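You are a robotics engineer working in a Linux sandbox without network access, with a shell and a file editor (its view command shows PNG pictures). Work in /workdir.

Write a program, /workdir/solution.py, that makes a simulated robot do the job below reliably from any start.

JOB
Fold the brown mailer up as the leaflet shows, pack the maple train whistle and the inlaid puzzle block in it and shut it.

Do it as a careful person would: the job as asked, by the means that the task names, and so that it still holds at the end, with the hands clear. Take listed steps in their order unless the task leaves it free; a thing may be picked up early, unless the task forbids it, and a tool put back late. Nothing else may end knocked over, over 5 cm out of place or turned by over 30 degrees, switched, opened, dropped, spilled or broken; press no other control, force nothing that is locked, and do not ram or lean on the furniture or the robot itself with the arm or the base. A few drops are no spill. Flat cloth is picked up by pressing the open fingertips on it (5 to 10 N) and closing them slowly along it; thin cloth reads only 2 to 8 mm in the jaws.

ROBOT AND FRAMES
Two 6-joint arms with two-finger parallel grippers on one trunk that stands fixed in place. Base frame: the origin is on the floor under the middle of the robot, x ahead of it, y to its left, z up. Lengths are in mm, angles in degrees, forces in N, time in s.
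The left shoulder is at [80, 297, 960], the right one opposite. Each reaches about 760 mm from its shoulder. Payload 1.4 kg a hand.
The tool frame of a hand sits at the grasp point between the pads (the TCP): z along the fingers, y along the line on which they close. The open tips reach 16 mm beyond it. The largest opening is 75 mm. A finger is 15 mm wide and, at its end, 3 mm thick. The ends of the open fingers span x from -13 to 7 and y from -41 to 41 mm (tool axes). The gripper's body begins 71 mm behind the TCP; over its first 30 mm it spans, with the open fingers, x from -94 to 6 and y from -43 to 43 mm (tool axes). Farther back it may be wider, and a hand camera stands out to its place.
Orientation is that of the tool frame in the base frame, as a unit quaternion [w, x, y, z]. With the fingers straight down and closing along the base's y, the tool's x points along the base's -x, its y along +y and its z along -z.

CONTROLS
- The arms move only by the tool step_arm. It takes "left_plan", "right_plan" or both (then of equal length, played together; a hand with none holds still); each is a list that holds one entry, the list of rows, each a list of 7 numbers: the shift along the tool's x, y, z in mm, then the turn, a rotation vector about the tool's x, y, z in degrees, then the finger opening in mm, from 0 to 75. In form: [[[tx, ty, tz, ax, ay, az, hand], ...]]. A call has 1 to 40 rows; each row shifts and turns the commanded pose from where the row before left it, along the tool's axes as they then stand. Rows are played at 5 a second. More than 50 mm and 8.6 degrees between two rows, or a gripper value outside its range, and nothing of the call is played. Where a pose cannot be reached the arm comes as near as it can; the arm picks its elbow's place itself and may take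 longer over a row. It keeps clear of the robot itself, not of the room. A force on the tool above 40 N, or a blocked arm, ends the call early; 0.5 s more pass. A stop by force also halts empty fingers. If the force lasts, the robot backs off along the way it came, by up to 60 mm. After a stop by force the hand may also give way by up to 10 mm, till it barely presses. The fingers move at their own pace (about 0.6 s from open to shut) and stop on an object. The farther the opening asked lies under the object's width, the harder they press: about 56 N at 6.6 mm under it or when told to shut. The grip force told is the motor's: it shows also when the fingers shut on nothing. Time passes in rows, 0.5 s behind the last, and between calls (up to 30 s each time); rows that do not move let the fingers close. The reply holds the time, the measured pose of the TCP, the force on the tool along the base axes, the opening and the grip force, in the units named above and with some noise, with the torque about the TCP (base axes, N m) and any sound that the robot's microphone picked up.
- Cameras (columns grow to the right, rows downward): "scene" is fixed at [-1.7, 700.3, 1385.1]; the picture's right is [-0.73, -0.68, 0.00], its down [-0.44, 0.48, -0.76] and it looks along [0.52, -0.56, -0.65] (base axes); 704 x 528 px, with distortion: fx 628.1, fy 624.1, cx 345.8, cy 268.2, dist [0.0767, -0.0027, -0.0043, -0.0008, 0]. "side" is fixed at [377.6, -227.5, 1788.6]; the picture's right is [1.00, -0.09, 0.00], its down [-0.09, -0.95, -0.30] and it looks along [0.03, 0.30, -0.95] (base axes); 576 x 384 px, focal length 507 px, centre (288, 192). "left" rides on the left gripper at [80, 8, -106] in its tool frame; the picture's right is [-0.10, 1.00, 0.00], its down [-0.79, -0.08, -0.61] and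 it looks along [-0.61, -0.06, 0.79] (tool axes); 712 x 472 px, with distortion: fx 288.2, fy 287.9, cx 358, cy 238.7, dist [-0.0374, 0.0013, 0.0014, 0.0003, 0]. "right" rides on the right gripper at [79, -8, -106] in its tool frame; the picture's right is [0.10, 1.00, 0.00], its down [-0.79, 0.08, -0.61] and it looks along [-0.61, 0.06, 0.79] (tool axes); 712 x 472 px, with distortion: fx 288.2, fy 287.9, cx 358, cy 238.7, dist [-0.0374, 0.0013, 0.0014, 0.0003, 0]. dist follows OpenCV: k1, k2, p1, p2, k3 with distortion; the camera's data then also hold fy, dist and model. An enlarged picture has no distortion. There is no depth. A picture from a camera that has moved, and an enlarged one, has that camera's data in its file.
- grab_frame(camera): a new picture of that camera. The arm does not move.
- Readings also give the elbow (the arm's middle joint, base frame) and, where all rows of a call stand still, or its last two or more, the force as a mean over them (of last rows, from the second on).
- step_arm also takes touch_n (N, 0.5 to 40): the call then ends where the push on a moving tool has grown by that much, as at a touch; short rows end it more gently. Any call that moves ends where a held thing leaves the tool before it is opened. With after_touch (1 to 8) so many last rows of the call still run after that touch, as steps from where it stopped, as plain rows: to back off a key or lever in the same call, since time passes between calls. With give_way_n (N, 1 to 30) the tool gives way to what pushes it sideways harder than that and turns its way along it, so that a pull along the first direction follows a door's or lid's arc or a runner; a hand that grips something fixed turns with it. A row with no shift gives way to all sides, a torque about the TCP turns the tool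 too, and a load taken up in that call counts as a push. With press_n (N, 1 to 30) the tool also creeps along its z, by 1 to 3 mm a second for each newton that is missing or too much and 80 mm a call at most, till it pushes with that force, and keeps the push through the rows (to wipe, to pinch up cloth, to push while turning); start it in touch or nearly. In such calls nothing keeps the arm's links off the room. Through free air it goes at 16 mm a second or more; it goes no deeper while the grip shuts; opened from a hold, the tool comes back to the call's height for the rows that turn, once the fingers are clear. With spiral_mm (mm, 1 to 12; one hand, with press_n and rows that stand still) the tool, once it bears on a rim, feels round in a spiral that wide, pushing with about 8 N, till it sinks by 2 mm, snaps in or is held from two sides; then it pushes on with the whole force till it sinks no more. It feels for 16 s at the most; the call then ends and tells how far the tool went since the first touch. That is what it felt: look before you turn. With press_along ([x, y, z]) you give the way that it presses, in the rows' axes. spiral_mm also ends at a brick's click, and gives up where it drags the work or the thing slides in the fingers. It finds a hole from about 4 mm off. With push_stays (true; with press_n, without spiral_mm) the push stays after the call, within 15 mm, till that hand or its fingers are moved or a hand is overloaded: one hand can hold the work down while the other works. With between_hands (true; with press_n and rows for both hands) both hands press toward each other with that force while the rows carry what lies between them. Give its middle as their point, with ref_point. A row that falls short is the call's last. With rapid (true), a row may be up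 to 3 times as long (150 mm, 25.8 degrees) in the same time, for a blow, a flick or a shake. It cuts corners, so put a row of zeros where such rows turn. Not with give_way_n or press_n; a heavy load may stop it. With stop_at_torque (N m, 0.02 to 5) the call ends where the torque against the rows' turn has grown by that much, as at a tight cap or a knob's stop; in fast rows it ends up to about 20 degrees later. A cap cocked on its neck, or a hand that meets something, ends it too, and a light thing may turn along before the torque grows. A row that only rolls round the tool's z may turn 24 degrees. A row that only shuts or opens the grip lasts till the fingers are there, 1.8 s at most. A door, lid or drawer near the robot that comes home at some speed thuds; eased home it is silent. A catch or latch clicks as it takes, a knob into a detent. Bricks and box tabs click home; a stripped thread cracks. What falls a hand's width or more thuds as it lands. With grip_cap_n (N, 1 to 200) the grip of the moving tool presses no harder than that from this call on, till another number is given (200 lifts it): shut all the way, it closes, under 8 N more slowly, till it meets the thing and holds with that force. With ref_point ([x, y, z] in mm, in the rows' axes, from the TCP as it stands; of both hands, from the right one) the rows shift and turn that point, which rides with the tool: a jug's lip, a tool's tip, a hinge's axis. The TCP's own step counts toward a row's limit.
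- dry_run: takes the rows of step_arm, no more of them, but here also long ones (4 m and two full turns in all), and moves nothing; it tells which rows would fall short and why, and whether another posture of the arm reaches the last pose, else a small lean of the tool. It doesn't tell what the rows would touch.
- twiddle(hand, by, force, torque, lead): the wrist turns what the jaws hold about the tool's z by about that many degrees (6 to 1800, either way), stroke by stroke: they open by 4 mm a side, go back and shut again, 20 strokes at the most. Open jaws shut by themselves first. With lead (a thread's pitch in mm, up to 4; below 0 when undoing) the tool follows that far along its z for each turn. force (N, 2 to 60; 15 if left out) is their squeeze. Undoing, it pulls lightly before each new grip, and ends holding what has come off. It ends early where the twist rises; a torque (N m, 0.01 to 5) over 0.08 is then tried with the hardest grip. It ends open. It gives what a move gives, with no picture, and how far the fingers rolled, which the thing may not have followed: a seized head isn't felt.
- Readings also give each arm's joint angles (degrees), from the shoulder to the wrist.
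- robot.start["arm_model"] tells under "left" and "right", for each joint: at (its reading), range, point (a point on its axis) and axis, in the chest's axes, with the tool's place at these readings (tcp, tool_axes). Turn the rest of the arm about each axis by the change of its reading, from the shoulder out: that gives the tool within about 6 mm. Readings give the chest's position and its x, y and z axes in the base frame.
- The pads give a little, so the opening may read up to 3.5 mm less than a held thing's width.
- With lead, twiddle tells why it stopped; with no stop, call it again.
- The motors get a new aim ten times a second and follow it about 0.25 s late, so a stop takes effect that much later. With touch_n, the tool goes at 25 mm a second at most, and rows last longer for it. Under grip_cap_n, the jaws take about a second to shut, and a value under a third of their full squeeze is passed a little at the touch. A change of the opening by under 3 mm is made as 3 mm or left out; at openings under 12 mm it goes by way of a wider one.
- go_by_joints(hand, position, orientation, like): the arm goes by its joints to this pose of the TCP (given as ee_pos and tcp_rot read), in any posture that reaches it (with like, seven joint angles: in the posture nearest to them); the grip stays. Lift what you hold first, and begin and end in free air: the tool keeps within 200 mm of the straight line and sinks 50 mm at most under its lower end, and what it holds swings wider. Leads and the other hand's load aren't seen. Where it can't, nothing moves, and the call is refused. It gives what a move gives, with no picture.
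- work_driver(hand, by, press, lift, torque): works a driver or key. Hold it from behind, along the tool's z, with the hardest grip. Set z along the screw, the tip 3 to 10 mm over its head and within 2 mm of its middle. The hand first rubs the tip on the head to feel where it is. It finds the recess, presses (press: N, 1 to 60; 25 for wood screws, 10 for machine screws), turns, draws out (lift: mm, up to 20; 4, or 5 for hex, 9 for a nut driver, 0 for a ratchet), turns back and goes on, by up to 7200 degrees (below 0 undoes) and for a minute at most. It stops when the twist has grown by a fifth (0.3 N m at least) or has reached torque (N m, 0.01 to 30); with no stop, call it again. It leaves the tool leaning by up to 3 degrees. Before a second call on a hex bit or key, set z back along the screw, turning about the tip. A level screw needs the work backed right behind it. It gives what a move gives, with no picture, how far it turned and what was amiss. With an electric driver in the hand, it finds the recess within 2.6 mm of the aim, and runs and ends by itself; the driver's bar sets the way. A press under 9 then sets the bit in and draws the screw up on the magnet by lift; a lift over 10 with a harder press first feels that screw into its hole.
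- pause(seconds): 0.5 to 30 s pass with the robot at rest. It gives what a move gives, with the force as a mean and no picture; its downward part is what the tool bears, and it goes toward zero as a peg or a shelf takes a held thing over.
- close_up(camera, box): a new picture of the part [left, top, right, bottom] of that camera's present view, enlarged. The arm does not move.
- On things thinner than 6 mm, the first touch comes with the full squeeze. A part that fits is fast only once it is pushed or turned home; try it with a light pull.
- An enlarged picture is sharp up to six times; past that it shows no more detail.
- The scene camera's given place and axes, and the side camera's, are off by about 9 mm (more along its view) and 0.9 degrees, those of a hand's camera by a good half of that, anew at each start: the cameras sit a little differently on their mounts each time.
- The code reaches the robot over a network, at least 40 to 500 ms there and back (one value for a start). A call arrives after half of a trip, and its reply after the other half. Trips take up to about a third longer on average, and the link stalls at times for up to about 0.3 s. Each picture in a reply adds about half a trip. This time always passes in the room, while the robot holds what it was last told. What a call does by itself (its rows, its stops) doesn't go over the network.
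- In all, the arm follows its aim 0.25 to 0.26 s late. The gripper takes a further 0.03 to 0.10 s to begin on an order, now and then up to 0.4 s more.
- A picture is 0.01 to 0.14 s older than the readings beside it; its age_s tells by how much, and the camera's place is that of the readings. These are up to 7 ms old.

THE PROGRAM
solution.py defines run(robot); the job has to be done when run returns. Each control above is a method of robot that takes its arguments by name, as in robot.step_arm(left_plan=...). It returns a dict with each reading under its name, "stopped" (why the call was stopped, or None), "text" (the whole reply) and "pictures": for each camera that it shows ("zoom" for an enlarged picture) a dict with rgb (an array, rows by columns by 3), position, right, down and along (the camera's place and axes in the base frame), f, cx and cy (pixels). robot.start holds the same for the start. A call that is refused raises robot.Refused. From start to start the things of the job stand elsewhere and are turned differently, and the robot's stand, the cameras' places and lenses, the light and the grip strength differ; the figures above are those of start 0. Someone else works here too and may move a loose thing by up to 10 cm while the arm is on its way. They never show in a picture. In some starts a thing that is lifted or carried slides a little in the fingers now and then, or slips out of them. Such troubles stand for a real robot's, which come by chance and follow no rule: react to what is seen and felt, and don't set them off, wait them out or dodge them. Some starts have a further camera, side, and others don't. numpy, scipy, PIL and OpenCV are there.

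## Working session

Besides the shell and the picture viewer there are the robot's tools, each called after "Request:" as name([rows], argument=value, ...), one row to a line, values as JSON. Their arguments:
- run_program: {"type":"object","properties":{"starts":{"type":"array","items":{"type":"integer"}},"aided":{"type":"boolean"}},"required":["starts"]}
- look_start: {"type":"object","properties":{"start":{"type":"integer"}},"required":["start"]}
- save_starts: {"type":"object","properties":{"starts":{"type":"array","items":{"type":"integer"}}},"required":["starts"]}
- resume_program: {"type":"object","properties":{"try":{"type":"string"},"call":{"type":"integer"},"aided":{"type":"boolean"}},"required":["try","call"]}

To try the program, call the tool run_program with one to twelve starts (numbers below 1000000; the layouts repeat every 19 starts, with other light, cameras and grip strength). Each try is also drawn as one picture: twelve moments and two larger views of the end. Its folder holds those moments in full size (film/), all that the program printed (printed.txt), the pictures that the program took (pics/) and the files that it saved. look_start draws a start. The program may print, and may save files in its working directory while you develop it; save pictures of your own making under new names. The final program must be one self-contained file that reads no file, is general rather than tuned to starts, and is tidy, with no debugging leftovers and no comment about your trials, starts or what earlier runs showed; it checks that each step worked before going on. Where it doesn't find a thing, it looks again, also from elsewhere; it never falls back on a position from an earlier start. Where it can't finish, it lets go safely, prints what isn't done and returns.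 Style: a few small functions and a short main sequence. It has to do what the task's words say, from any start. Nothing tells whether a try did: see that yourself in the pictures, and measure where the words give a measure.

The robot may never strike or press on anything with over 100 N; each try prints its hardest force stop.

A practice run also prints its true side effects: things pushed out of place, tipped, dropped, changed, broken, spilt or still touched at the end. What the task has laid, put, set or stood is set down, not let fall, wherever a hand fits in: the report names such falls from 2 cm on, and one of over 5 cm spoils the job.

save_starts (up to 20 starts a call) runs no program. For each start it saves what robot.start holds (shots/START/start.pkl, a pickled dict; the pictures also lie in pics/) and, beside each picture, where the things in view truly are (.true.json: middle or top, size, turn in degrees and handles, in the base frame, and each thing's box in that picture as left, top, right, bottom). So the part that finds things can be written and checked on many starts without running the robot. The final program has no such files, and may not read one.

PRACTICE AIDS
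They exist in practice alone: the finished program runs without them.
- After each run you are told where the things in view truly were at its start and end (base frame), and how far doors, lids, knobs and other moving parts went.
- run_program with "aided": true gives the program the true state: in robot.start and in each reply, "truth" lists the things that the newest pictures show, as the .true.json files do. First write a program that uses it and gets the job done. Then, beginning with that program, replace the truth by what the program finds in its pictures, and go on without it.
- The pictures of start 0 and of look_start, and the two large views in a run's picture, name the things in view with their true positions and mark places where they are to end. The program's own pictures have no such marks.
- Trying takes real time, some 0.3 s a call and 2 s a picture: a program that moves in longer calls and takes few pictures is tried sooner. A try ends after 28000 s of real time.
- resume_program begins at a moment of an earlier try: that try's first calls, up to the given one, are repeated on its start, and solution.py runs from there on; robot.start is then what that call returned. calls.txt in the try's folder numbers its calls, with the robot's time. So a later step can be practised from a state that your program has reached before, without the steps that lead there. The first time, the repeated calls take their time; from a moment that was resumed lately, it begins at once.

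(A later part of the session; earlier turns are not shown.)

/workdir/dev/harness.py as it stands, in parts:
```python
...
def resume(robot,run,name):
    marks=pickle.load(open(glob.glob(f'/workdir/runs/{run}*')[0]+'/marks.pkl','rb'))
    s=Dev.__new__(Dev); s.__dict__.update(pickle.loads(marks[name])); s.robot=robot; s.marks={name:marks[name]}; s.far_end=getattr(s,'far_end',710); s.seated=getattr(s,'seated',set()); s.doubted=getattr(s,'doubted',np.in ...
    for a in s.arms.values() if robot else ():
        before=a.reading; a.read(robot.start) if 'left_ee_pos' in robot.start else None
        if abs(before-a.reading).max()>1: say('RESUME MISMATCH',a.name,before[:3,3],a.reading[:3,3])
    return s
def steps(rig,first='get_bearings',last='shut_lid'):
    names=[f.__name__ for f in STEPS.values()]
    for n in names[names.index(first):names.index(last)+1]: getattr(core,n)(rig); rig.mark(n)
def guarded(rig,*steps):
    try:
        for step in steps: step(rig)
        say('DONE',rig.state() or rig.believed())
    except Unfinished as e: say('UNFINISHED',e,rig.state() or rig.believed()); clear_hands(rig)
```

```bash
cd /workdir; cat src/e_rig.py; cat src/f_moves.py
```

```text
# ---------------------------------------------------------------- moving the arms

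@dataclass
class Way:
    """A waypoint: the tool's true pose, the opening, and a force for the fingertips to exert there."""
    tool: np.ndarray
    opening: float
    push: tuple = (0, 0, 0)
    at: tuple = tuple(FINGERTIP)       # where the force acts, in the tool frame

    def shifted(self, shift):
        return replace(self, tool=pose(shift) @ self.tool, push=(0, 0, 0))

    def within(self, frame):
        """This waypoint, given in a frame, in the base frame."""
        return Way(frame @ self.tool, self.opening, frame[:3, :3] @ vec(*self.push))

    def toward(self, other, share):
        twist = to_twist(inverse(self.tool) @ other.tool)
        tool = self.tool @ from_twist(share * twist)
        tip = (1 - share) * apply(self.tool, FINGERTIP) + share * apply(other.tool, FINGERTIP)
        tool[:3, 3] += tip - apply(tool, FINGERTIP)
        return Way(tool, (1 - share) * self.opening + share * other.opening,
                   (1 - share) * vec(*self.push) + share * vec(*other.push), other.at)


def steps_between(start, end, pace, turn_pace):
    twist = to_twist(inverse(start) @ end)
    return int(np.ceil(max(np.linalg.norm(twist[:3]) / pace, np.linalg.norm(twist[3:]) / turn_pace, 1e-3)))


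class Arm:
    """One arm: its last readings, the waypoint it is bound for and the command that takes it there."""

    def __init__(self, side, belief, reply):
        self.side, self.name, self.belief = side, HAND[side], belief
        self.read(reply)
        self.opening = min(self.width, 75.0)
        self.trim = np.zeros(6)
        self.load = np.zeros((0, 4))             # balls that fill what it carries
        self.restart()

    def read(self, reply):
        w, x, y, z = reply[f"{self.name}_tcp_rot"]
        self.reading = pose(reply[f"{self.name}_ee_pos"], Rotation.from_quat([x, y, z, w]).as_matrix())
        self.joints = solve_joints(self.side, self.reading)
        self.width = reply[f"{self.name}_gripper_width"]
        self.force = vec(*reply.get(f"{self.name}_mean force", reply[f"{self.name}_contact_force"]))

    def restart(self, command=None):
        """Go on from where a motion has ended early; after a stop, the robot takes the readings for its command."""
        self.command, self.goal, self.push = self.joints if command is None else command, self.joints, (0, 0, 0)
        self.heading, self.unsure = np.zeros(6), True

    def tool_at(self, joints):
        return true_pose(self.side, joints, self.belief[self.name])

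    def joints_for(self, tool):
        return readings_for(self.side, tool, self.belief[self.name])

    def limits(self, margin=0):
        """The readings between which the joints are free; one whose reading is off meets a stop that much sooner."""
        offsets = self.belief[self.name][:6]
        return JOINT_LOW - np.minimum(offsets, 0) + margin, JOINT_HIGH - np.maximum(offsets, 0) - margin

    def nearest_to(self, tool, margin=0):
        return np.clip(self.joints_for(tool), *self.limits(margin))

    @property
    def tool(self):
        return self.tool_at(self.joints)

    @property
    def holds(self):
        return self.opening == 0 and self.width > 0.8

    @property
    def way(self):
        return Way(self.tool_at(self.goal), self.opening, self.push)

    def command_for(self, way):
        """Joint command for the next waypoint, ahead of it by the friction's lag and the springs' give."""
        joints = self.nearest_to(way.tool)
        self.heading = np.clip(self.heading + (joints - self.goal) / 0.25, -1, 1)
        self.goal, self.push, self.opening = joints, way.push, way.opening * (way.opening > 12)
        give = np.degrees(joint_torques(self.side, joints, vec(*way.push), way.at) / 1000 / STIFFNESS)
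        return np.clip(joints + give + FRICTION_LAG * self.heading + self.trim, JOINT_LOW, JOINT_HIGH)


class Rig:
    """The robot: both arms, the cameras and what has been learnt from them."""

    def __init__(self, robot):
        self.robot, self.belief = robot, Belief()
        self.clicks, self.seated = 0, set()              # the clicks heard, and the side walls pressed home
        self.arms = {side: Arm(side, self.belief, robot.start) for side in HAND}
        self.left, self.right = self.arms[LEFT], self.arms[RIGHT]
        self.tray, *self.items = make_things()
        self.near_end, self.far_end = 200.0, 600.0       # between these x the table is known to be free
        self.doubted = np.inf                            # the mailer's place, if the last glance did not show it there

    def call(self, control, **arguments):
        try:
            reply = getattr(self.robot, control)(**arguments)
        except self.robot.Refused as refusal:
            return {"stopped": "refused", "text": str(refusal)}
        self.clicks += reply["text"].count("click")
        if "left_ee_pos" in reply:
            for arm in self.arms.values():
                arm.read(reply)
        return reply

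    def picture(self, camera):
        """A new picture, in which what the arms and their loads hide is marked."""
        holder = {arm.name: arm for arm in self.arms.values()}.get(camera)
        picture = Picture(camera, self.call("grab_frame", camera=camera)["pictures"][camera], holder)
        self.belief.reset(camera, 0 * SHAKE, SHAKE)
        back = inverse(self.belief.camera(picture))
        for arm in self.arms.values():
            centres, radii = arm_balls(arm, arm.joints, arm.width)
            if arm is holder:
                centres, radii = apply(arm.tool, arm.load[:, :3]), arm.load[:, 3]
            picture.block(apply(back, centres), radii)
        return picture

    def learn(self, picture, reach=0, swing=0, step=4):
        """Fit the flat blank to a picture, and with it the camera's errors; tells whether the blank was made out."""
        guess = deepcopy(self.belief)
        guess.seek([picture], reach, swing, step)
        guess.refine([picture], self.belief, 8 + min(reach / 4, 20))
        found, seen = guess.support([picture])
        log(f"learn {picture.camera} {found:.0f}/{seen:.0f}")
        if found > max(0.45 * seen, 30):
            self.belief.adopt(guess)
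        return found > max(0.45 * seen, 30)

    def study(self, pictures):
        """Make out the mailer's place and creases, nearby or else farther off; tells whether that has succeeded."""
        self.belief.slacken((3, 3, 1), 2)
        guess, found, seen = self.belief.attempt(pictures, 20, 8, 4)
        if found < 0.45 * seen:
            wider = self.belief.attempt(pictures, 112, 32, 8)
            guess, found, seen = max((guess, found, seen), wider, key=lambda each: each[1])
        self.fit = found, seen
        if found > 0.33 * seen:
            self.belief.adopt(guess)
        return found > 0.33 * seen

    def glance(self, arm):
        """Correct the estimate from where a hand is, just before it touches the mailer.

        If the picture does not bear the estimate out, the step is called off, unless a survey has just confirmed it."""
        picture = self.picture(arm.name)
        self.belief.loosen(arm.name, ARM_DRIFT)
        self.belief.slacken((0.5, 0.5, 0.2), 1)
        guess = deepcopy(self.belief)
        guess.refine([picture], self.belief, 8)
        found, seen = guess.support([picture])
        self.fit = found, seen
        confirmed, self.doubted = (abs(self.belief["place"] - self.doubted) < (8, 8, 3)).all(), np.inf
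        if found < 0.3 * seen - 20 and not confirmed:
            self.doubted = self.belief["place"].copy()
            raise Astray
        if found > max(0.3 * seen, 15):
            self.belief.adopt(guess)

    def crease(self, hinge, expected):
        """A crease's angle as both hands see it from where they are."""
        self.belief.expect({hinge: expected}, 25)
        return self.belief.attempt([self.picture(name) for name in HAND.values()], 20, 8, 4)[0][hinge]

    def spot(self, picture, thing, near, reach):
        return thing.locate(picture, self.belief.camera(picture), near, reach)

    def other(self, arm):
        return self.arms[-arm.side]

    def move(self, paths, pace=35, rest=1, again=2, **options):
        """Play the waypoints of one or both arms together, at so many mm a row; go on after a stop that has passed."""
        rows, legs, commands = {arm: [] for arm in paths}, [], {arm: [arm.command] for arm in paths}
        for leg in range(max(map(len, paths.values()))):
            spans = {arm: (arm.way, path[min(leg, len(path) - 1)]) for arm, path in paths.items()}
            count = max(steps_between(start.tool, end.tool, pace, min(7, pace / 2)) for start, end in spans.values())
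            for step in range(1, count + 1):
                ways = {arm: start.toward(end, step / count) for arm, (start, end) in spans.items()}
                self.add_rows(rows, commands, ways)
            legs += [leg] * (max(map(len, rows.values())) - len(legs))
        for arm in rows:
            rows[arm] += [[0.0] * 6 + [float(arm.opening)]] * rest
        for first in range(0, len(legs) + rest, 40):
            plans = {f"{arm.name}_plan": [rows[arm][first:first + 40]] for arm in rows}
            reply = self.call("step_arm", **plans, **options)
            if reply["stopped"] or "out of reach" in reply["text"]:
                found = re.search(r"row (\d+)", reply["text"])
                row = min(first + (int(found[1]) - 1 if found else 0), len(legs) - 1)
                for arm in rows:
                    arm.restart(None if reply["stopped"] else np.mean(commands[arm][row:row + 2], 0))
                if not (reply["stopped"] and again) or max(np.linalg.norm(arm.force) for arm in rows) > 20:
                    return False
                left = {arm: path[min(legs[row], len(path) - 1):] for arm, path in paths.items()}
                return self.move(left, min(pace, 15), rest, again - 1, **options)
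        return True

    @staticmethod
    def add_rows(rows, commands, ways):
        spans = {arm: (arm.command, arm.command_for(way)) for arm, way in ways.items()}
        count = max(steps_between(linkage(arm.side, start)[2], linkage(arm.side, end)[2], 45, 8)
                    for arm, (start, end) in spans.items())
        for arm, (start, end) in spans.items():
            commands[arm] += list(np.linspace(start, end, count + 1)[1:])
            tools = linkage(arm.side, np.array(commands[arm][-count - 1:]))[2]
            rows[arm] += [[*to_twist(inverse(before) @ after).tolist(), float(arm.opening)]
                          for before, after in zip(tools, tools[1:])]
            arm.command = end

    def settle(self, *arms, within=1.2):
        """Correct the commands till the fingertips read where they are bound; less strictly as the joints stick."""
        for allowed in within + 0.6 * np.arange(5):
            off = [arm for arm in arms
                   if np.linalg.norm(apply(arm.tool, FINGERTIP) - apply(arm.way.tool, FINGERTIP)) > allowed]
            if not off:
                return
            for arm in off:
                arm.trim = np.clip(arm.trim + 0.8 * (arm.goal - arm.joints), -3, 3)
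            self.move({arm: [arm.way] for arm in off})
# ---------------------------------------------------------------- getting about without knocking anything

PARKED = vec(-45, -15, 110, 70, 90, 0)
HOPELESS = 150                       # a plan that costs more than this cannot be carried out
LINK, LINK_MARGIN = 42, 10           # a link's radius, and what the robot itself keeps free round it
# Balls (x, y, z, radius) that fill a finger, measured from its pad, and the gripper's body.
FINGER_BALLS = np.array([
    (6, 1, 14, 2), (-2, 1, 14, 2), (5, 2, 3, 3), (-12, 2, 3, 3), (4, 3, -10, 4), (-23, 3, -10, 4), (2, 6, -24, 6),
    (-35, 6, -24, 6), (-16, 6, -24, 6), (-1, 10, -40, 9), (-25, 10, -40, 9), (-50, 10, -40, 9), (-4, 14, -59, 12),
    (-30, 14, -59, 12), (-56, 14, -59, 12), (-82, 14, -60, 12)], float)
BODY_BALLS = np.array(
    [(x, y, -81, 13) for x in (-83, -57, -31, -5) for y in (-32, 0, 32)] + [(-44, 0, z, 33) for z in (-110, -145, -180)]
    + [(x, 0, -123, 12) for x in (5, 30, 55)] + [(87, 0, -118, 22)], float)


def touch(point, rotation, opening=0, finger=0, push=(0, 0, 0)):
    """The waypoint that has a fingertip (finger 1 or -1 along the tool's y) or the spot between them at a point."""
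    tip = FINGERTIP + np.multiply.outer(finger * (opening / 2 + 1), Y)
    return Way(pose(np.asarray(point, float) - dot(rotation, tip[..., None, :]), rotation), opening, tuple(push))


def arm_balls(arm, joints, opening):
    """Centres and radii of balls that fill the fingers, the gripper's body and the arm's links."""
    finger = FINGER_BALLS + (0, opening / 2, 0, 0)
    gripper = np.vstack([finger, finger * (1, -1, 1, 1), BODY_BALLS, arm.load])
    points, axes, _ = linkage(arm.side, joints)
    _, root, elbow, bend, wrist, _ = np.moveaxis(points, -2, 0)
    motor = wrist + 56 * arm.side * axes[..., 4, :]
    crank = elbow - 60 * between(np.cross(axes[..., 2, :], unit(bend - elbow)), unit(elbow - bend), ELBOW_BEND)
    links = [*np.linspace(root, elbow, 7)[2:], *np.linspace(crank, bend, 6),
             (bend + wrist) / 2, motor, motor + (bend - wrist) * 0.45]
    return (np.concatenate([apply(arm.tool_at(joints), gripper[:, :3]), np.stack(links, -2)], -2),
            np.r_[gripper[:, 3], [LINK] * len(links)])


def ease(arm, way):
    """How far inside their limits the joints are at a waypoint (degrees), or the gripper off the platform (mm)."""
    body = apply(way.tool, [(8, 0, 16), (100, 0, -120), (-44, 0, -190)] +
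                 [(x, y, -80) for x in (-94, 6) for y in (-64, 64)])
    room = np.maximum(body[..., 0] - PLATFORM_FRONT, body[..., 2] - PLATFORM_TOP).min(-1)
    joints, (low, high) = arm.joints_for(way.tool), arm.limits()
    return np.minimum(np.minimum(joints - low, high - joints).min(-1), room)


class Room:
    """What one arm has to keep clear of: the mailer, the table and the tray, the leaflet, the other arm."""

    def __init__(self, rig, arm, place=None, angles=(), touching=()):
        other = rig.other(arm)
        self.arm, self.far_end, self.tray, self.touching = arm, rig.far_end, rig.tray, touching
        self.other, radii = arm_balls(other, other.goal, max(other.opening, other.width))
        self.other_radii = radii + LINK_MARGIN * (radii == LINK)
        poses = panel_poses(rig.belief.place if place is None else place, {**rig.belief.angles, **dict(angles)})
        self.panels = {name: inverse(panel) for name, panel in poses.items() if name not in touching}

    def gaps(self, joints, opening):
        """For each of the arm's balls, how far it is from the nearest thing."""
        centres, radii = arm_balls(self.arm, joints, opening)
        x, height = centres[..., 0], centres[..., 2] - TABLE
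        gaps = {"table": height, "leaflet": self.far_end + 0.3 * height - x,
                "platform": np.maximum(x - PLATFORM_FRONT, centres[..., 2] - PLATFORM_TOP),
< truncated lines 287-295 >
...e: (gap - radii - np.minimum(radii, 12) * 0.6).min(-1) for name, gap in gaps.items()}
        return np.min(list(gaps.values()), 0) - radii, radii

    def gap(self, joints, opening):
        """The least room, with the space between the fingers taken as filled."""
        return np.minimum(self.gaps(joints, opening)[0], self.gaps(joints, 0)[0]).min(-1)

    def spare(self, way):
        """Room to spare at a waypoint beyond what is wise to keep, which is least at the fingertips."""
        gaps, radii = self.gaps(self.arm.nearest_to(way.tool), way.opening)
        return np.minimum((gaps - 0.6 * np.minimum(radii, 12)).min(-1), ease(self.arm, way) - 5)


@dataclass
class Stage:
    """A moment of a motion: a stack of waypoints that would do, given in the mailer's frame."""
    options: Way
    angles: dict                  # the creases that have changed by then
    touching: tuple = ()
    costs: np.ndarray = 0
    families: np.ndarray = 0      # from stage to stage, a plan keeps to one family
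    place: np.ndarray = None


@dataclass
class Plan:
    arm: Arm
    ways: list
    cost: float


def plan(rig, arm, stages, limit=np.inf):
    """Pick a waypoint from each stage, so that the hand has room to spare all along and turns little.

    The plan ends early at a stage that would take its cost over the limit."""
    origins, totals, before = [], 0, None
    for stage in stages:
        place = rig.belief.place if stage.place is None else stage.place
        spare = Room(rig, arm, place, stage.angles, stage.touching).spare(stage.options.within(place))
        rotations = stage.options.tool[:, :3, :3].reshape(-1, 9)
        arrivals = np.zeros((len(spare), 1))
        if before:
            arrivals = totals + 6 * (3 - rotations @ before[0].T) + 1e6 * np.not_equal.outer(stage.families, before[1])
        sums = arrivals.min(1) + np.exp(np.minimum(-spare / 3, 10)) + stage.costs
        if sums.min() > limit and before:
            break
        totals, before = sums, (rotations, stage.families)
        origins.append(arrivals.argmin(1))
    picks = [totals.argmin()]
    for origin in origins[:0:-1]:
        picks.insert(0, origin[picks[0]])
    ways = [replace(stage.options, tool=stage.options.tool[pick]) for stage, pick in zip(stages, picks)]
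    return Plan(arm, ways, totals.min())


def route(rig, arm, way, wanted=22):
    """Joint angles that lead to a waypoint by the shortest of some detours that keeps clear of everything."""
    room, opening = Room(rig, arm), max(arm.opening, way.opening)

    def stations(joints):
        tool = arm.tool_at(joints)
        away = unit((tool[:3, 3] - apply(rig.belief.place, (60, 0, 0))) * (1, 1, 0))
        home = unit((shoulder(arm.side) - tool[:3, 3]) * (1, 1, 0))
        shifts = [up * Z + aside for up in (50, 110, 190, 280)
                  for aside in (0, 70 * away, -60 * tool[:3, 2], -70 * X, 140 * home)]
        return [joints, *arm.nearest_to(pose(shifts + [20 * Z + 70 * home]) @ tool, 4)]

    nodes = stations(arm.goal) + stations(arm.nearest_to(way.tool))
    first, last = 0, len(nodes) // 2
    ends = [(apply(arm.tool_at(nodes[end]), FINGERTIP), room.gap(nodes[end], opening)) for end in (first, last)]

    @cache
    def lack(a, b):
        joints = nodes[a] + np.outer(eased(4 + int(abs(nodes[a] - nodes[b]).max() / 2))[:-1], nodes[b] - nodes[a])
        tips = apply(arm.tool_at(joints), FINGERTIP)
        needed = np.min([gap - 2 + 0.15 * np.linalg.norm(tips - end, axis=1) for end, gap in ends], 0)
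        return (np.minimum(needed, wanted) - room.gap(joints, opening)).max()

    def length(path):
        return sum(np.linalg.norm((nodes[a] - nodes[b]) * (3, 3, 2, 1.5, 1, 0.5)) for a, b in zip(path, path[1:]))

    paths = sorted(((first, a, b, last) for a in range(last) for b in range(last, len(nodes))), key=length)
    for allowed in (0, 6, 14, 30):
        for start, a, b, end in paths:
            if lack(start, a) <= allowed and lack(b, end) <= allowed and lack(a, b) <= allowed:
                return [nodes[a], nodes[b], nodes[end]]
    raise Unfinished(f"the {arm.name} hand finds no free way")


def travel(rig, arm, way):
    """Take a hand through free air to a waypoint, easing in and out of each leg."""
    ways, before, arm.trim = [], arm.goal, DROOP
    for joints in route(rig, arm, way):
        if abs(joints - before).max() > 0.01:
            tools = arm.tool_at(np.linspace(before, joints, 6))
            count = 4 + sum(steps_between(start, end, 7, 1.1) for start, end in zip(tools, tools[1:])) // 4
            ways += [Way(tool, way.opening) for tool in arm.tool_at(before + np.outer(eased(count), joints - before))]
        before = joints
    rig.move({arm: ways or [way]}, pace=45, rest=2)


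def park(rig, arm):
    if abs(arm.goal - PARKED).max() > 3:
        travel(rig, arm, Way(arm.tool_at(PARKED), arm.opening))
    if arm.unsure:                               # rows are relative; this makes the command known again
        tool = linkage(arm.side, PARKED)[2]
        rig.call("go_by_joints", hand=arm.name, position=tool[:3, 3].tolist(),
                 orientation=np.roll(Rotation.from_matrix(tool[:3, :3]).as_quat(), 1).tolist())
        arm.command, arm.unsure = PARKED, False
        log("resync", arm.name, arm.joints - PARKED)


# ---------------------------------------------------------------- looking

HAND_CAMERA, GAZE = vec(80, 0, -106), unit(vec(-0.35, 0, 1))


def viewpoint(target, distance, rotation):
    seen = HAND_CAMERA + np.multiply.outer(distance, GAZE)
    return Way(pose(target - dot(rotation, seen[..., None, :]), rotation), 75)


def lookout(rig, arm, target, heading, pitch, distance):
    """The waypoint that shows a point of the mailer's frame most nearly from where it is asked."""
    swerve, nod, roll, farther = grid(range(-40, 41, 10), range(-10, 21, 10), range(-60, 61, 30), (-40, 0, 40))
    ways = viewpoint(target, distance + farther, aim(heading + swerve, pitch + nod, roll))
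    costs = (swerve / 25) ** 2 + (nod / 15) ** 2 + (roll / 70) ** 2 + (farther / 50) ** 2
    return plan(rig, arm, [Stage(ways, {}, (), costs)]).ways[0].within(rig.belief.place)


def look_down(rig, arm, x, y, distance):
    """A picture of a spot of the table, from about straight above it."""
    bearing = np.degrees(np.arctan2(y - shoulder(arm.side)[1], x - shoulder(arm.side)[0]))
    target = apply(inverse(rig.belief.place), (x, y, TABLE))
    travel(rig, arm, lookout(rig, arm, target, bearing - rig.belief["place"][2], 78, distance))
    return rig.picture(arm.name)


def survey(rig):
    """Look at the mailer with each free hand from its own side, and from elsewhere if it is not made out."""
    free = [arm for arm in rig.arms.values() if not arm.holds]
    for arm in free:
        park(rig, arm)
    if not free:
        return
    for heading, pitch, distance in ((45, 66, 350), (10, 70, 420), (80, 66, 420)):
        pictures = []
        for arm in free:
            travel(rig, arm, lookout(rig, arm, vec(15, 15 * arm.side, 45), -heading * arm.side, pitch, distance))
            pictures.append(rig.picture(arm.name))
            park(rig, arm)
        if rig.study([*pictures, rig.picture("scene")]):
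            if rig.right in free:
                rig.spot(pictures[-1], rig.tray, rig.tray.pose[:3, 3], 100)
            return
    raise Unfinished("the mailer cannot be made out")


def find(rig, thing, *likely):
    """Look for a thing from above: first at some likely places, then all over the table."""
    for x, y, *_ in (*likely, *((x, y) for y in (-230, 0, 230, -400, 400) for x in (420, 290, 550))):
        arm = rig.right if y < 100 else rig.left
        park(rig, rig.other(arm))
        if rig.spot(look_down(rig, arm, x, y, 200 + thing.size[0]), thing, (x, y), 50 + thing.size[0]):
            return
    raise Unfinished(f"the {thing.name} is not to be seen")


def approach(rig, found):
    """Take a hand to the start of a plan and look from there; gives the plan's waypoints in the base frame."""
    if found.cost > HOPELESS:
        raise Astray
    arm = found.arm
    travel(rig, arm, found.ways[0].within(rig.belief.place))
    rig.glance(arm)
    ways = [way.within(rig.belief.place) for way in found.ways]
    rig.move({arm: ways[:1]})
    rig.settle(arm)
    return ways


def insist(rig, failure, done, step, *arguments, tries=4):
    """Repeat a step until the pictures show that it has worked."""
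    for _ in range(tries):
        if done():
            return
        log(f"--- {step.__name__}", *[getattr(each, "name", getattr(each, "__name__", each)) for each in arguments])
        with suppress(Astray):
            step(rig, *arguments)
        survey(rig)
    if not done():
        raise Unfinished(failure)


def find_blank(rig):
    """Find the flat blank, from more than one place if need be; gives the picture that showed it."""
    for arm, x, y in ((rig.left, 400, 170), (rig.right, 420, 0), (rig.left, 420, 350), (rig.right, 420, -250)):
        rig.belief.reset("place", (x, y, 0), (200, 200, 60))
        picture = look_down(rig, arm, x, y, 400)
        park(rig, arm)
        if rig.learn(picture, 220, 90, 10):
            rig.far_end = mailer_points(rig.belief.place, rig.belief.angles)[:, 0].max()
            return picture
    raise Unfinished("the mailer's blank is not to be seen")


def calibrate(rig, arm):
    """Learn an arm's errors from pictures of the flat blank in varied postures; tells whether enough showed it."""
    target, learnt, puzzling = apply(rig.belief.place, (20, 50 * arm.side, 0)), 0, []
    bearing = np.degrees(np.arctan2(*(target - shoulder(arm.side))[1::-1]))
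    for swerve, pitch, roll, distance in ((0, 85, 0, 300), (-40, 70, -75, 240), (50, 60, -50, 230),
                                          (0, 60, 0, 220), (-50, 60, 50, 230), (40, 70, 75, 240)):
        ways = [viewpoint(target - short * between(X, Y, bearing), distance + farther,
                          aim(bearing + swerve * share, pitch, roll))
                for short in (0, 40, 80, 120) for share in (1, 0.6, 0.3, 0) for farther in (0, 40, 80)]
        ways = [way for way in ways if ease(arm, way) > 8]
        if ways:
            travel(rig, arm, ways[0])
            picture = rig.picture(arm.name)
            if rig.learn(picture, 64 if learnt < 2 else 24, 8):
                learnt += 1
            else:
                puzzling.append(picture)
    park(rig, arm)
    return learnt + sum(map(rig.learn, puzzling)) > 2


def get_bearings(rig):
    """Find the blank and learn the errors of arms and cameras from it; start again if it has been moved meanwhile."""
    for arm in rig.arms.values():
        park(rig, arm)
    for _ in range(4):
        rig.belief.adopt(Belief())
        overview = find_blank(rig)
        if calibrate(rig, rig.right) and calibrate(rig, rig.left) and rig.learn(overview):
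            break
    else:
        raise Unfinished("the pictures of the blank do not agree")
    rig.learn(rig.picture("scene"), 48, 4)
    xs = mailer_points(rig.belief.place, rig.belief.angles)[:, 0]
    rig.near_end, rig.far_end, rig.belief.free = xs.min(), xs.max() + 5, HINGES
    find(rig, rig.tray)
    park(rig, rig.right)


# ---------------------------------------------------------------- pinching panels

def grasps_at(x, y, fingers, flip):
    """Poses in the flat blank's frame with the board between the pads."""
    x, y, z = np.broadcast_arrays(x, y, np.full(len(flip), BOARD / 2))
    return pose(np.column_stack([x, y, z]), axes_from(fingers, flip[:, None] * np.cross(Z, fingers)))


def grip_stages(rig, name, grasps, goals, costs=0, also=(), back=60):
    """Stages that pinch a panel in one of some ways and take it through some sets of crease angles."""
    angles, families, touching = rig.belief.angles, np.arange(len(grasps)), (name, *also)
    around = panel_pose(name, angles) @ grasps
    held = [Stage(Way(panel_pose(name, {**angles, **goal}) @ grasps, 0), goal, touching, 0, families) for goal in goals]
    return [Stage(Way(around @ pose(-back * Z), 32), {}, touching, 0, families),
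            Stage(Way(around, 32), {}, touching, costs, families), *held]


def pinch(rig, found):
    """Bring the open fingers round a panel's edge and shut them on it; gives the plan's further waypoints."""
    arm, (ready, around, held, *rest) = found.arm, approach(rig, found)
    rig.move({arm: [around]}, pace=8, rest=2)
    rig.move({arm: [around.toward(held, share) for share in (0.25, 0.5, 0.75, 1)]}, pace=8, rest=3, grip_cap_n=200)
    rig.st("shut", arm)
    rig.belief.expect()
    if not arm.holds:
        rig.move({arm: [around, ready]}, pace=15)
        raise Astray
    return [held, *rest]


def let_go(rig, arm, way=None, back=60):
    """Open the fingers, on the way to a waypoint, and draw them back."""
    way = replace(way or arm.way, opening=min(arm.width + 30, 75), push=(0, 0, 0))
    rig.move({arm: [replace(arm.way, opening=min(arm.width + 18, 75), push=(0, 0, 0)), way]}, pace=15)
    ways = [way.shifted(up * Z - (back - less) * way.tool[:3, 2]) for up, less in ((0, 0), (20, 0), (20, 20), (40, 40))]
    rig.move({arm: [max(ways, key=lambda each: min(ease(arm, each), 4))]}, pace=15)
    rig.st("away", arm)


def bend_plan(rig, arm, name, farthest):
    slant, flip = grid(range(10, 81, 10), (1, -1))
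    outward, along = (X, arm.side * Y) if name == "tuck" else (arm.side * Y, X)
    spot = vec(268, arm.side * 66) if name == "tuck" else vec(198, arm.side * 123)
    grasps = grasps_at(*spot, -between(outward, along, slant), flip)
    goals = [{name: fold} for fold in np.linspace(rig.belief[name], farthest, 7)]
    return plan(rig, arm, grip_stages(rig, name, grasps, goals), limit=30)


def bend(rig, arm, name, farthest):
    """Pinch a flap of the lid, bend it as far as the arm gets and give the crease time to set."""
    found = bend_plan(rig, arm, name, farthest)
    if len(found.ways) < 6:
        raise Astray
    ways = pinch(rig, found)
    rig.move({arm: ways[1:]}, pace=12)
    rig.st("bend", arm, rig.other(arm))
    rig.call("pause", seconds=25)
    rig.move({arm: ways[-2:-4:-1]}, pace=12)
    let_go(rig, arm)
    rig.belief.expect({name: springs_back_to(farthest) + 7})


def clamp_plan(rig, arm, places=(), limit=np.inf):
    """Pinch the lid itself, across its unfolded wing; at each of some places the hand has to get off it again."""
    slant, flip, along = grid(range(0, 56, 5), (1, -1), (170, 185, 200))
    grasps = grasps_at(along, arm.side * 80, -between(arm.side * Y, X, slant), flip)
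    ready, around, held = grip_stages(rig, "lid", grasps, [{}], ((slant - 30) / 40) ** 2, (f"{arm.name} wing",), 85)
    later = [replace(stage, place=place) for place in places for stage in (held, ready)]
    found = plan(rig, arm, [ready, around, held, *later], limit)
    return replace(found, ways=found.ways[:2] + found.ways[2:3] * ((len(found.ways) - 1) // 2))
```

```bash
cd /workdir; cat dev/harness.py dev/plan.py; cat dev/ed.py; cat dev/digest.sh; cat dev/build.py; grep MARK runs/084_start5707/log.txt; ls runs | tail -20
```

```text
"""dev harness round the core: logging, truth, marks for resume"""
import traceback,sys,os,re,pickle,copy,builtins,glob,time
sys.path.insert(0,'/workdir/dev')
import core
from core import *
import model, geo
np.set_printoptions(precision=1,suppress=True,linewidth=190)
def log(*a):
    with open('log.txt','a') as f: builtins.print(*a,file=f)
core.log=log
if not hasattr(core,'plain_approach'): core.plain_approach=core.approach
def approach(rig,found):
    log('plan',*[fr.name for fr in traceback.extract_stack()[-3:-1]],found.arm.name,len(found.ways),f'cost {found.cost:.1f}')
    return core.plain_approach(rig,found)
core.approach=approach
def joint_margin(joints): return np.minimum(joints - JOINT_LOW, JOINT_HIGH - joints).min(-1)
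def say(*a): log(*a); builtins.print(*a)
TRUE={'front wall':'front','back wall':'back','lid':'lid','tuck flap':'tuck'}
SHORT={'front':'F','back':'B','lid':'lid','tuck':'tuck'}
for s,k in (('left','L'),('right','R')):
    for a,b_,c in (('outer wall','outer','O'),('wall top','rim','T'),('inner wall','inner','I'),('front ear','front ear','f'),('back ear','back ear','b'),('lid wing','wing','W')):
        TRUE[f'{s} {a}']=f'{s} {b_}'; SHORT[f'{s} {b_}']=k+c
def tied(a):
    a={k:a.get(k,0.) for k in FOLDED_BY}
    for s in HAND.values(): a[s+' inner']=(a[s+' inner']+a.pop(s+' rim'))/2
    return a
class Dev(Rig):
    watch=0; touching=(); gauge=np.zeros(3); fit=(0,0)
    def __init__(s,robot):
        super().__init__(robot); s.n=0; s.truth={}; s.marks={}; s.note(robot.start); s.t=0; s.keep=[]
    def note(s,r):
        for t in r.get('truth',[]) or []: s.truth[t['name'].replace('brown mailer ','')]=t
    def call(s,control,**k):
        s.n+=1
        if s.robot is None:
            grips=any(fr.name in('pinch','flatten','pack') for fr in traceback.extract_stack()) and not any(fr.name=='travel' for fr in traceback.extract_stack())
            for a in s.arms.values():
                a.joints=a.goal; a.reading=linkage(a.side,a.goal)[2]
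                if a.opening or f'{a.name}_plan' in k and (a.width>2 or grips): a.width=a.opening or 2*grips
            if sys._getframe(3).f_code.co_name in('fold_side','latch'):
                a=sys._getframe(3).f_locals['arm']; a.width=a.opening or 8
            fr=sys._getframe()
            while fr and fr.f_code.co_name not in('pack',): fr=fr.f_back
            if fr and 'arm' in fr.f_locals and fr.f_locals['arm'].opening==0: fr.f_locals['arm'].width=fr.f_locals['item'].size[1]-1
            if any(fr.name in('latch',) for fr in traceback.extract_stack()): s.clicks+=.2
            return {'stopped':None,'text':''}
        r=super().call(control,**k)
        if r.get('stopped')=='refused': log('REFUSED',s.n,r['text']); s.n-=1; return r
        s.note(r); s.t=r.get('time',s.t)
        for a in s.arms.values(): a.squeeze=r.get(f'{a.name}_finger_force',0)
        with open('trace.txt','a') as f:
            for a in s.arms.values():
                if f'{a.name}_plan' in k:
                    q=np.delete(r[f'{a.name}_joint angles'],2)
                    builtins.print(s.n,[fr.name for fr in traceback.extract_stack()][-5:-3],a.name[0],'goal',a.goal,'cmd',a.command-a.goal,'got',a.joints-a.goal,'real',q-a.joints,'F',a.force.round(),'T',r[f'{a.name}_wrist_torque'],f'w{a.width:.0f}',file=f)
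        if control not in('grab_frame','close_up'):
            for l in r['text'].split('\n'):
                if l.strip() and not re.match(r'(time|stops so far|left_|right_|chest|(left|right) joints allow)',l): log('   >>',s.n,l[:260])
        return r
    def picture(s,camera):
        if s.robot is None: return
        p=super().picture(camera)
        os.makedirs('obs',exist_ok=True)
        data={k:v for k,v in p.data.items() if k!='rgb'}
        pickle.dump(dict(n=s.n,camera=camera,why=sys._getframe(1).f_code.co_name,data=data,reading={a.side:a.reading for a in s.arms.values()},width={a.side:a.width for a in s.arms.values()},load={a.side:a.load for a in s.arms.values()},belief=copy.deepcopy(s.belief),truth=copy.deepcopy(s.truth)),open(f'obs/{s.n:03d}.pkl','wb'))
        return p
    def move(s,paths,*a,**k):
        worst=(99,); cur={arm:arm.way for arm in s.arms.values()}; low=(99,)
        for leg in range(max(map(len,paths.values()))):
            nxt={arm:(paths[arm][min(leg,len(paths[arm])-1)] if arm in paths else cur[arm]) for arm in cur}
            for arm in paths:
                q=arm.joints_for(nxt[arm].tool); low=min(low,(round(joint_margin(q)),leg,arm.name,q.round().tolist()))
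            if np.linalg.norm(nxt[s.left].tool[:3,3]-nxt[s.right].tool[:3,3])<330 and (leg%2==0 or leg==max(map(len,paths.values()))-1):
                worst=min(worst,(round(model.arm_gap(nxt[s.left].tool,nxt[s.left].opening,nxt[s.right].tool,nxt[s.right].opening)),leg))
            cur=nxt
        for arm in paths:
            g=min(model.body_gap(arm.name,w.tool) for w in paths[arm][::2]+paths[arm][-1:])
            if g<5: log('!! platform',s.n+1,arm.name,round(g))
        for arm in paths:
            if s.watch:
                g=s.gaps(arm,paths[arm][-1],s.watch); g={k:v for k,v in g.items() if k not in s.touching}
                if g: log('!! near',s.n+1,arm.name,g)
        if worst[0]<8: log('!! hands gap',s.n+1,worst)
        if low[0]<0: log('!! reach',s.n+1,low)
        return super().move(paths,*a,**k)
    def settle(s,*arms,**k):
        super().settle(*arms,**k)
        if s.robot is not None:
            for a in arms:
                with open('trim.txt','a') as f: builtins.print(a.side,*a.goal.round(2),*(a.command-a.joints).round(2),*a.heading.round(2),file=f)
    def true_angles(s): return {TRUE[k]:t['now'] for k,t in s.truth.items() if k in TRUE}
    def true_place(s):
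        m=s.truth['brown mailer']; return vec(*m['centre'][:2],wrapped(m['yaw']+90,180))
    def state(s):
        if 'brown mailer' not in s.truth: return ''
        a=s.true_angles(); m=s.truth['brown mailer']
        box=[k for k in FOLDED_BY if k not in('lid','tuck') and 'wing' not in k]
        if all(abs(a.get(k,0)-90)<5 for k in('front','back')): a['front']=a['back']=90.01
        if all(abs(a.get(k,0)-90)<5 for k in box): a={k:v for k,v in a.items() if k not in box}
        for side in HAND.values():
            mine=[k for k in box if k.startswith(side)]
            if all(abs(a.get(k,0)-90)<5 for k in mine): a={k:v for k,v in a.items() if k not in mine}
        return ' '.join(f'{SHORT[k]}={a[k]:.0f}' for k in FOLDED_BY if abs(a.get(k,0))>2.5 and a[k]!=90.01)+f" | {s.true_place()} z{m['centre'][2]:.0f} t{m.get('tilt')}"
    def tip(s,arm,finger=0): return apply(inverse(s.belief.place)@arm.tool,FINGERTIP+finger*(arm.width/2+1)*Y)
    def st(s,tag,*arms,finger=0):
        log(f'[{s.n}] {tag}',*[f'{a.name[0]}{s.tip(a,finger)} F{(s.belief.place[:3,:3].T@a.force).round().astype(int)} w{a.width:.0f}/{getattr(a,"squeeze",0):.0f}' for a in arms],s.state())
    def mark(s,name):
        if name=='get_bearings' and s.truth: s.set_gauge()
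        s.marks[name]=pickle.dumps({k:v for k,v in s.__dict__.items() if k not in('robot','marks')})
        pickle.dump(s.marks,open('marks.pkl','wb')); log('MARK',name,s.n,f't={s.t:.0f}',s.state(),time.strftime('%H:%M'))
    def believed(s):
        a=s.belief.angles; return ' '.join(f'{SHORT[k]}={a[k]:.0f}' for k in s.belief.free if abs(a[k])>3.5)+f" | {s.belief['place'].round()}"
    def wrong(s,lim=6):
        if 'brown mailer' not in s.truth: return ''
        a=tied(s.true_angles()); e=s.belief['place']-s.true_place()-s.gauge
        return (f'!! off {e} ' if abs(e).max()>4 else '')+' '.join(f"?{SHORT[k]}={s.belief[k]:.0f}/{a[k]:.0f}" for k in HINGES if abs(s.belief[k]-a[k])>lim)
    def sync_items(s):
        for it,n in zip(s.items,('maple train whistle','inlaid puzzle block')):
            t=s.truth.get(n)
            if t: it.pose=pose(vec(*t['centre']),turn(Z,t['yaw']))
    def study(s,pictures):
        if s.robot is None:
            for k in HINGES: s.belief.reset(k,s.belief[k],.05)
            return True
        ok=super().study(pictures); log(f'[{s.n}] t={s.t:.0f}','seen' if ok else '!! UNSEEN',f'{s.fit[0]/max(s.fit[1],1):.2f}',s.believed(),s.wrong()); return ok
    def learn(s,*a):
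        return s.robot is None or super().learn(*a)
    def glance(s,arm):
        if s.robot is None: return
        before=s.tip(arm)
        try: super().glance(arm)
        except Astray: log(f'[{s.n}] !! ASTRAY glance',s.fit[0].round(),s.fit[1].round(),s.wrong()); raise
        log(f'[{s.n}] glance {s.fit[0]:.0f}/{s.fit[1]:.0f}',s.tip(arm)-before,s.wrong())
    def crease(s,hinge,expected):
        a=expected if s.robot is None else super().crease(hinge,expected); log(f'[{s.n}] crease',hinge,round(a)); return a
    def spot(s,picture,thing,near,reach):
        if s.robot is None:
            thing.score=1
            if sys._getframe(1).f_code.co_name=='pack': thing.pose=pose(near)
            return True
        before=thing.pose; ok=super().spot(picture,thing,near,reach)
        if thing is not s.tray or before is None or np.linalg.norm(before[:2,3]-thing.pose[:2,3])>15:
            log(f'[{s.n}] spot',thing.name,f'{thing.score:.2f}',*((thing.pose[:2,3],round(to_twist(thing.pose)[5])) if ok else ('!! not seen',)))
        return ok
    def set_gauge(s): s.gauge=s.belief['place']-s.true_place(); log('gauge',s.gauge)
    def gaps(s,arm,way=None,lim=8):
        M=arm.tool if way is None else way.tool
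        return model.box_gaps(M,arm.width if way is None else way.opening,{SHORT[k]:v for k,v in s.belief.angles.items()},s.belief.place,arm.name,lim)
def resume(robot,run,name):
    marks=pickle.load(open(glob.glob(f'/workdir/runs/{run}*')[0]+'/marks.pkl','rb'))
    s=Dev.__new__(Dev); s.__dict__.update(pickle.loads(marks[name])); s.robot=robot; s.marks={name:marks[name]}; s.far_end=getattr(s,'far_end',710); s.seated=getattr(s,'seated',set()); s.doubted=getattr(s,'doubted',np.inf)
    for a in s.arms.values() if robot else ():
        before=a.reading; a.read(robot.start) if 'left_ee_pos' in robot.start else None
        if abs(before-a.reading).max()>1: say('RESUME MISMATCH',a.name,before[:3,3],a.reading[:3,3])
    return s
def steps(rig,first='get_bearings',last='shut_lid'):
    names=[f.__name__ for f in STEPS.values()]
    for n in names[names.index(first):names.index(last)+1]: getattr(core,n)(rig); rig.mark(n)
def guarded(rig,*steps):
    try:
        for step in steps: step(rig)
        say('DONE',rig.state() or rig.believed())
    except Unfinished as e: say('UNFINISHED',e,rig.state() or rig.believed()); clear_hands(rig)
"""offline feasibility helpers"""
import sys; sys.path.insert(0,'/workdir/dev')
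from harness import *
LAY=[(315,253,-24),(330,99,-13),(371,273,8),(468,237,37),(332,276,16),(389,175,-37),(397,57,-13),(264,111,3),(329,240,22),(409,166,8),(467,205,32),(356,51,-6),(367,205,-21),(299,222,-5),(303,160,7),(418,30,4),(325,108,4),(472,242,-39),(276,164,26)]
def PL(x,y,h): return pose((x,y,TABLE),turn(Z,h))
FLAT={k:0. for k in HINGES}
E0=np.zeros(15)
def margin(side,tool): return joint_margin(readings_for(side,tool,E0))
_c={}
def cloud(g):
    g=round(g)
    if g not in _c:
        P=model.gripper_parts(g); _c[g]=(np.vstack([P['f+'][::3],P['f-'][::3]]),np.vstack([P[k][::2] for k in model.BODY]))
    return _c[g]
def dist(name,M,pts):
    L=apply(inverse(M),pts); d2=outside_by(name,L); dz=abs(L[:,2]-1.5)-1.5
    return np.where((d2<0)&(dz<0),np.maximum(d2,dz),np.hypot(np.maximum(d2,0),np.maximum(dz,0))).min()
def gaps(tool,g,ang,touching=()):
    "tool in box frame"
    f,b=(apply(tool,c) for c in cloud(g)); al=np.vstack([f,b]); out={'table':al[:,2].min()}
    for k,M in panel_poses(np.eye(4),ang).items(): out[k]=dist(k,M,b if k in touching else al)
    return out
def worst(d): k=min(d,key=d.get); return round(d[k]),SHORT.get(k,k)
def platform(tool):
    body=apply(tool,[(8,0,16),(100,0,-120),(-44,0,-190)]+[(x,y,-80) for x in(-94,6) for y in(-64,64)])
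    return np.maximum(body[:,0]-160,body[:,2]-872).min()
def grasp(sx,side,r,d,phi,flip):
    c,s=cos_sin(phi)
    return pose((sx*(59+r),side*(95+d),1.5),axes_from(-vec(sx*c,side*s,0),flip*vec(sx*s,-side*c,0)))
class FakeRobot:
    start=pickle.load(open('/workdir/shots/9/start.pkl','rb'))
def blank_rig(place=(400,180,0),**angles):
    rig=Dev(FakeRobot); rig.robot=None; rig.far_end=2000; rig.belief.reset('place',place,.1); rig.gauge=np.zeros(3)
    rig.tray.pose=pose((486,-243,TABLE+11),turn(Z,5))
    for a in rig.arms.values():
        a.joints=PARKED.copy(); a.restart(); a.unsure=False
    for k,v in angles.items(): rig.belief.reset({v:k for k,v in SHORT.items()}[k],v,.1)
    return rig
def why(rig,arm,stages,p):
    out=[]
    for st,w in zip(stages,p.ways):
        pl=rig.belief.place if st.place is None else st.place; r=Room(rig,arm,pl,st.angles,st.touching); w=w.within(pl); s=r.spare(w)
        q=arm.joints_for(w.tool); m=np.minimum(q-JOINT_LOW,JOINT_HIGH-q); d={**r.last,f'j{m.argmin()+1}':m.min()-5,'plat':ease(arm,w)-4.99}; k=min(d,key=d.get)
        out.append(f'{s:.0f}{SHORT.get(k,k)[:4]}')
    return ' '.join(out)
import os; os.chdir('/workdir')
def sub(f,a,b,n=1):
    f=find(f); t=open(f).read(); assert t.count(a)>=1,(f,a); open(f,'w').write(t.replace(a,b) if n==0 else t.replace(a,b,n))
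def cut(f,a,b,new=''):
    f=find(f); t=open(f).read(); i=t.index(a); j=t.index(b,i) if b else len(t); open(f,'w').write(t[:i]+new+t[j:])
def find(f):
    import glob
    return f if '/' in f else glob.glob(f'src/{f}_*.py')[0]
#!/bin/bash
# usage: digest.sh RUN
for d in /workdir/runs/$1*; do
  echo "== $(basename $d) $(tail -1 $d/printed.txt | cut -c1-130)"
  grep -E '^--- ' $d/log.txt | awk '{k=$2; if ($2=="fold_ear"||$2=="steadied"||$2=="raise_wall"||$2=="fold_side"||$2=="press_rim") k=$2"_"$3; if ($2=="fold_ear") k=k"_"$4; if ($2=="steadied") k="st_"$4"_"$5$6; c[k]++; if(!(k in o)){o[k]=n++; a[n-1]=k}} END{for(i=0;i<n;i++) if (c[a[i]]>1) printf "%s=%d ",a[i],c[a[i]]; print ""}'
  grep -E 'ASTRAY|UNSEEN|REFUSED|not seen|>> .*(stopped|leant|out of reach|left the|thud|slid)' $d/log.txt | cut -c1-150 | head -6
done
"""concatenate src/*.py into dev/core.py (and, with 'final', without the hooks into solution.py)"""
import glob,sys,re
def build():
    text='\n\n'.join(open(f).read() for f in sorted(glob.glob('/workdir/src/[a-z]_*.py')))
    open('/workdir/dev/core.py','w').write(text); return text
def stripped(text):
    return re.sub(r'(?m)^ *(rig\.st\(|log\(|rig\.mark\(|self\.(last|fit|score) =).*\n','',text)
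if __name__=='__main__':
    t=build(); open('/workdir/dev/final.py','w').write(stripped(t))
    if 'final' in sys.argv: open('/workdir/solution.py','w').write(stripped(t))
    print(t.count('\n'),'lines',stripped(t).count('\n'),'final')
MARK get_bearings 37 t=128  | [264. 111.   3.] z741 t0 11:31
MARK back 129 t=489 B=87 Lb=-5 Rb=-12 | [316. 198.  11.] z741 t0 11:34
MARK raise_walls 219 t=836 F=82 B=81 Lf=-6 Lb=-5 Rb=-12 | [420. 178. -14.] z741 t0 11:37
MARK fold_ears 323 t=1286 F=88 B=74 Lf=93 Lb=89 Rf=96 Rb=92 | [400. 197.   1.] z741 t0 11:42
MARK squeezed left 343 t=1342 LO=90 LT=74 LI=106 Lf=90 Lb=90 Rf=96 Rb=92 | [399. 196.   1.] z742 t0 11:43
MARK side left 364 t=1407 LO=90 LT=79 LI=100 Lf=90 Lb=90 Rf=96 Rb=92 | [398. 197.   1.] z741 t0 11:44
MARK squeezed right 391 t=1496 LO=90 LT=79 LI=100 Lf=90 Lb=90 RO=90 RT=70 RI=110 Rf=90 Rb=90 | [361. 187.  21.] z742 t0 11:45
MARK side right 414 t=1569 LO=90 LT=79 LI=100 Lf=90 Lb=90 RO=90 RT=81 RI=98 Rf=90 Rb=90 | [360. 192.  21.] z741 t0 11:46
MARK turned 433 t=1642 LO=90 LT=79 LI=100 Lf=90 Lb=90 RO=90 RT=81 RI=98 Rf=90 Rb=90 | [372.  66. -28.] z741 t0 11:47
MARK fold_sides 476 t=1777  | [372.  66. -28.] z741 t0 11:47
MARK pack_items 536 t=1957  | [371.  67. -28.] z741 t0 11:49
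MARK placed 554 t=2022  | [351.  68.   1.] z741 t0 11:49
MARK bend_flaps 640 t=2381 tuck=45 LW=172 RW=71 | [347.  60.   5.] z742 t0 11:54
MARK close 664 t=2466 lid=-3 tuck=45 LW=104 RW=172 | [346.  64.   3.] z742 t1 11:55
MARK close 734 t=2668 lid=52 tuck=58 LW=103 RW=172 | [345.  98.   0.] z742 t0 11:57
081_start3807
082_start5700
082_start5701
082_start5703
082_start5705
082_start5707
082_start5708
082_start5710
082_start5711
082_start5715
082_start5716
082_start5717
082_start5718
083_start5710
084_start5707
084_start5710
084_start5715
084_start5717
084_start5718
084_start5726
```

```bash
cd /workdir/dev; python3 build.py; grep MARK ../runs/084_start5726/log.txt | tail -4; cat > /workdir/solution.py <<'EOF'
import sys; sys.path.insert(0,'/workdir/dev')
from plan import *
def run(robot):
    rig=resume(robot,'084_start5707','bend_flaps'); guarded(rig,lambda r:steps(r,'shut_lid','shut_lid'))
EOF
```

```text
2050 lines 2011 final
MARK placed 594 t=1971  | [355.  67.   0.] z741 t0 11:49
MARK bend_flaps 680 t=2307 tuck=45 LW=172 RW=72 | [356.  58.   5.] z742 t0 11:53
MARK close 706 t=2386 lid=-3 tuck=45 LW=104 RW=172 | [354.  64.   3.] z742 t0 11:54
MARK close 776 t=2570 lid=52 tuck=58 LW=103 RW=172 | [355. 100.   1.] z743 t1 11:56
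```

Request:
resume_program(try="084_start5707", call=640, aided=true)

```text
start 5707: the program ran to its end; ended at 2603 s after 78 calls; force stops 0; side effects: none; picture: runs/085_start5707/film.png
truly, at the start (base frame, mm): brown mailer middle [264.0, 111.0, 741.0], turned -87.0 degrees; maple train whistle middle [251.0, -220.0, 752.0], turned -139.0 degrees; brown mailer inside top [268.0, 112.0, 743.0], turned -87.0 degrees; inlaid puzzle block middle [305.0, -288.0, 752.0], turned -146.0 degrees; order tray middle [279.0, -255.0, 746.0], turned -142.0 degrees; brown mailer right inner wall middle [272.0, -81.0, 741.0], turned to 0.0 degrees (shut 90.0, open 0.0); brown mailer right wall top middle [271.0, -49.0, 741.0], turned to 0.0 degrees (shut 90.0, open 0.0); brown mailer right outer wall middle [269.0, -16.0, 741.0], turned to -0.0 degrees (shut 90.0, open 0.0); brown mailer front wall middle [175.0, 107.0, 741.0], turned to 0.0 degrees (shut 90.0, open 0.0); brown mailer back wall middle [352.0, 115.0, 741.0], turned to -0.0 degrees (shut 90.0, open 0.0); brown mailer right front ear middle [182.0, -13.0, 741.0], turned to -0.0 degrees (shut 90.0, open 0.0); brown mailer right back ear middle [356.0, -6.0, 741.0], turned to 0.0 degrees (shut 90.0, open 0.0); brown mailer right lid wing middle [445.0, 11.0, 741.0], turned to 0.0 degrees (shut 90.0, open 0.0); brown mailer left outer wall middle [258.0, 239.0, 741.0], turned to -0.0 degrees (shut 90.0, open 0.0); brown mailer lid middle [439.0, 119.0, 741.0], turned to -0.0 degrees (shut 90.0, open 0.0); brown mailer left front ear middle [171.0, 228.0, 741.0], turned to -0.0 degrees (shut 90.0, open 0.0)
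truly, at the end (base frame, mm): brown mailer middle [340.0, 76.0, 741.0], turned -88.0 degrees; maple train whistle middle [376.0, 73.0, 751.0], turned -83.0 degrees; inlaid puzzle block middle [326.0, 46.0, 751.0], turned -88.0 degrees; order tray middle [278.0, -254.0, 746.0], turned -142.0 degrees; brown mailer left wall top middle [337.0, 171.0, 800.0], turned to 91.8 degrees (shut 90.0, open 0.0); brown mailer left front ear middle [303.0, 169.0, 770.0], turned to 89.5 degrees (shut 90.0, open 0.0); brown mailer left outer wall middle [336.0, 174.0, 771.0], turned to 89.5 degrees (shut 90.0, open 0.0); brown mailer left inner wall middle [337.0, 167.0, 771.0], turned to 87.5 degrees (shut 90.0, open 0.0); brown mailer left lid wing middle [338.0, 158.0, 777.0], turned to 103.2 degrees (shut 90.0, open 0.0); brown mailer left back ear middle [369.0, 172.0, 769.0], turned to 89.5 degrees (shut 90.0, open 0.0)
truly, parts that move: brown mailer right inner wall turns from 90 (shut) to 0 (open) degrees: 0 at the start, 0 to 110.4 on the way, 89.3 at the end; brown mailer right wall top turns from 90 (shut) to 0 (open) degrees: 0 at the start, 0 to 92.1 on the way, 90 at the end; brown mailer right outer wall turns from 90 (shut) to 0 (open) degrees: -0 at the start, -0.1 to 90.5 on the way, 89.5 at the end; brown mailer front wall turns from 90 (shut) to 0 (open) degrees: 0 at the start, -1.7 to 137.4 on the way, 89.3 at the end; brown mailer back wall turns from 90 (shut) to 0 (open) degrees: -0 at the start, -0.6 to 146.8 on the way, 90.9 at the end; brown mailer right front ear turns from 90 (shut) to 0 (open) degrees: -0 at the start, -3.8 to 161.6 on the way, 89.5 at the end; brown mailer right back ear turns from 90 (shut) to 0 (open) degrees: 0 at the start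, -25.7 to 153.8 on the way, 89.5 at the end; brown mailer right lid wing turns from 90 (shut) to 0 (open) degrees: 0 at the start, -2.1 to 172 on the way, 103.2 at the end
DONE lid=91 tuck=88 LW=103 RW=103 | [340.  76.   2.] z741 t0
```

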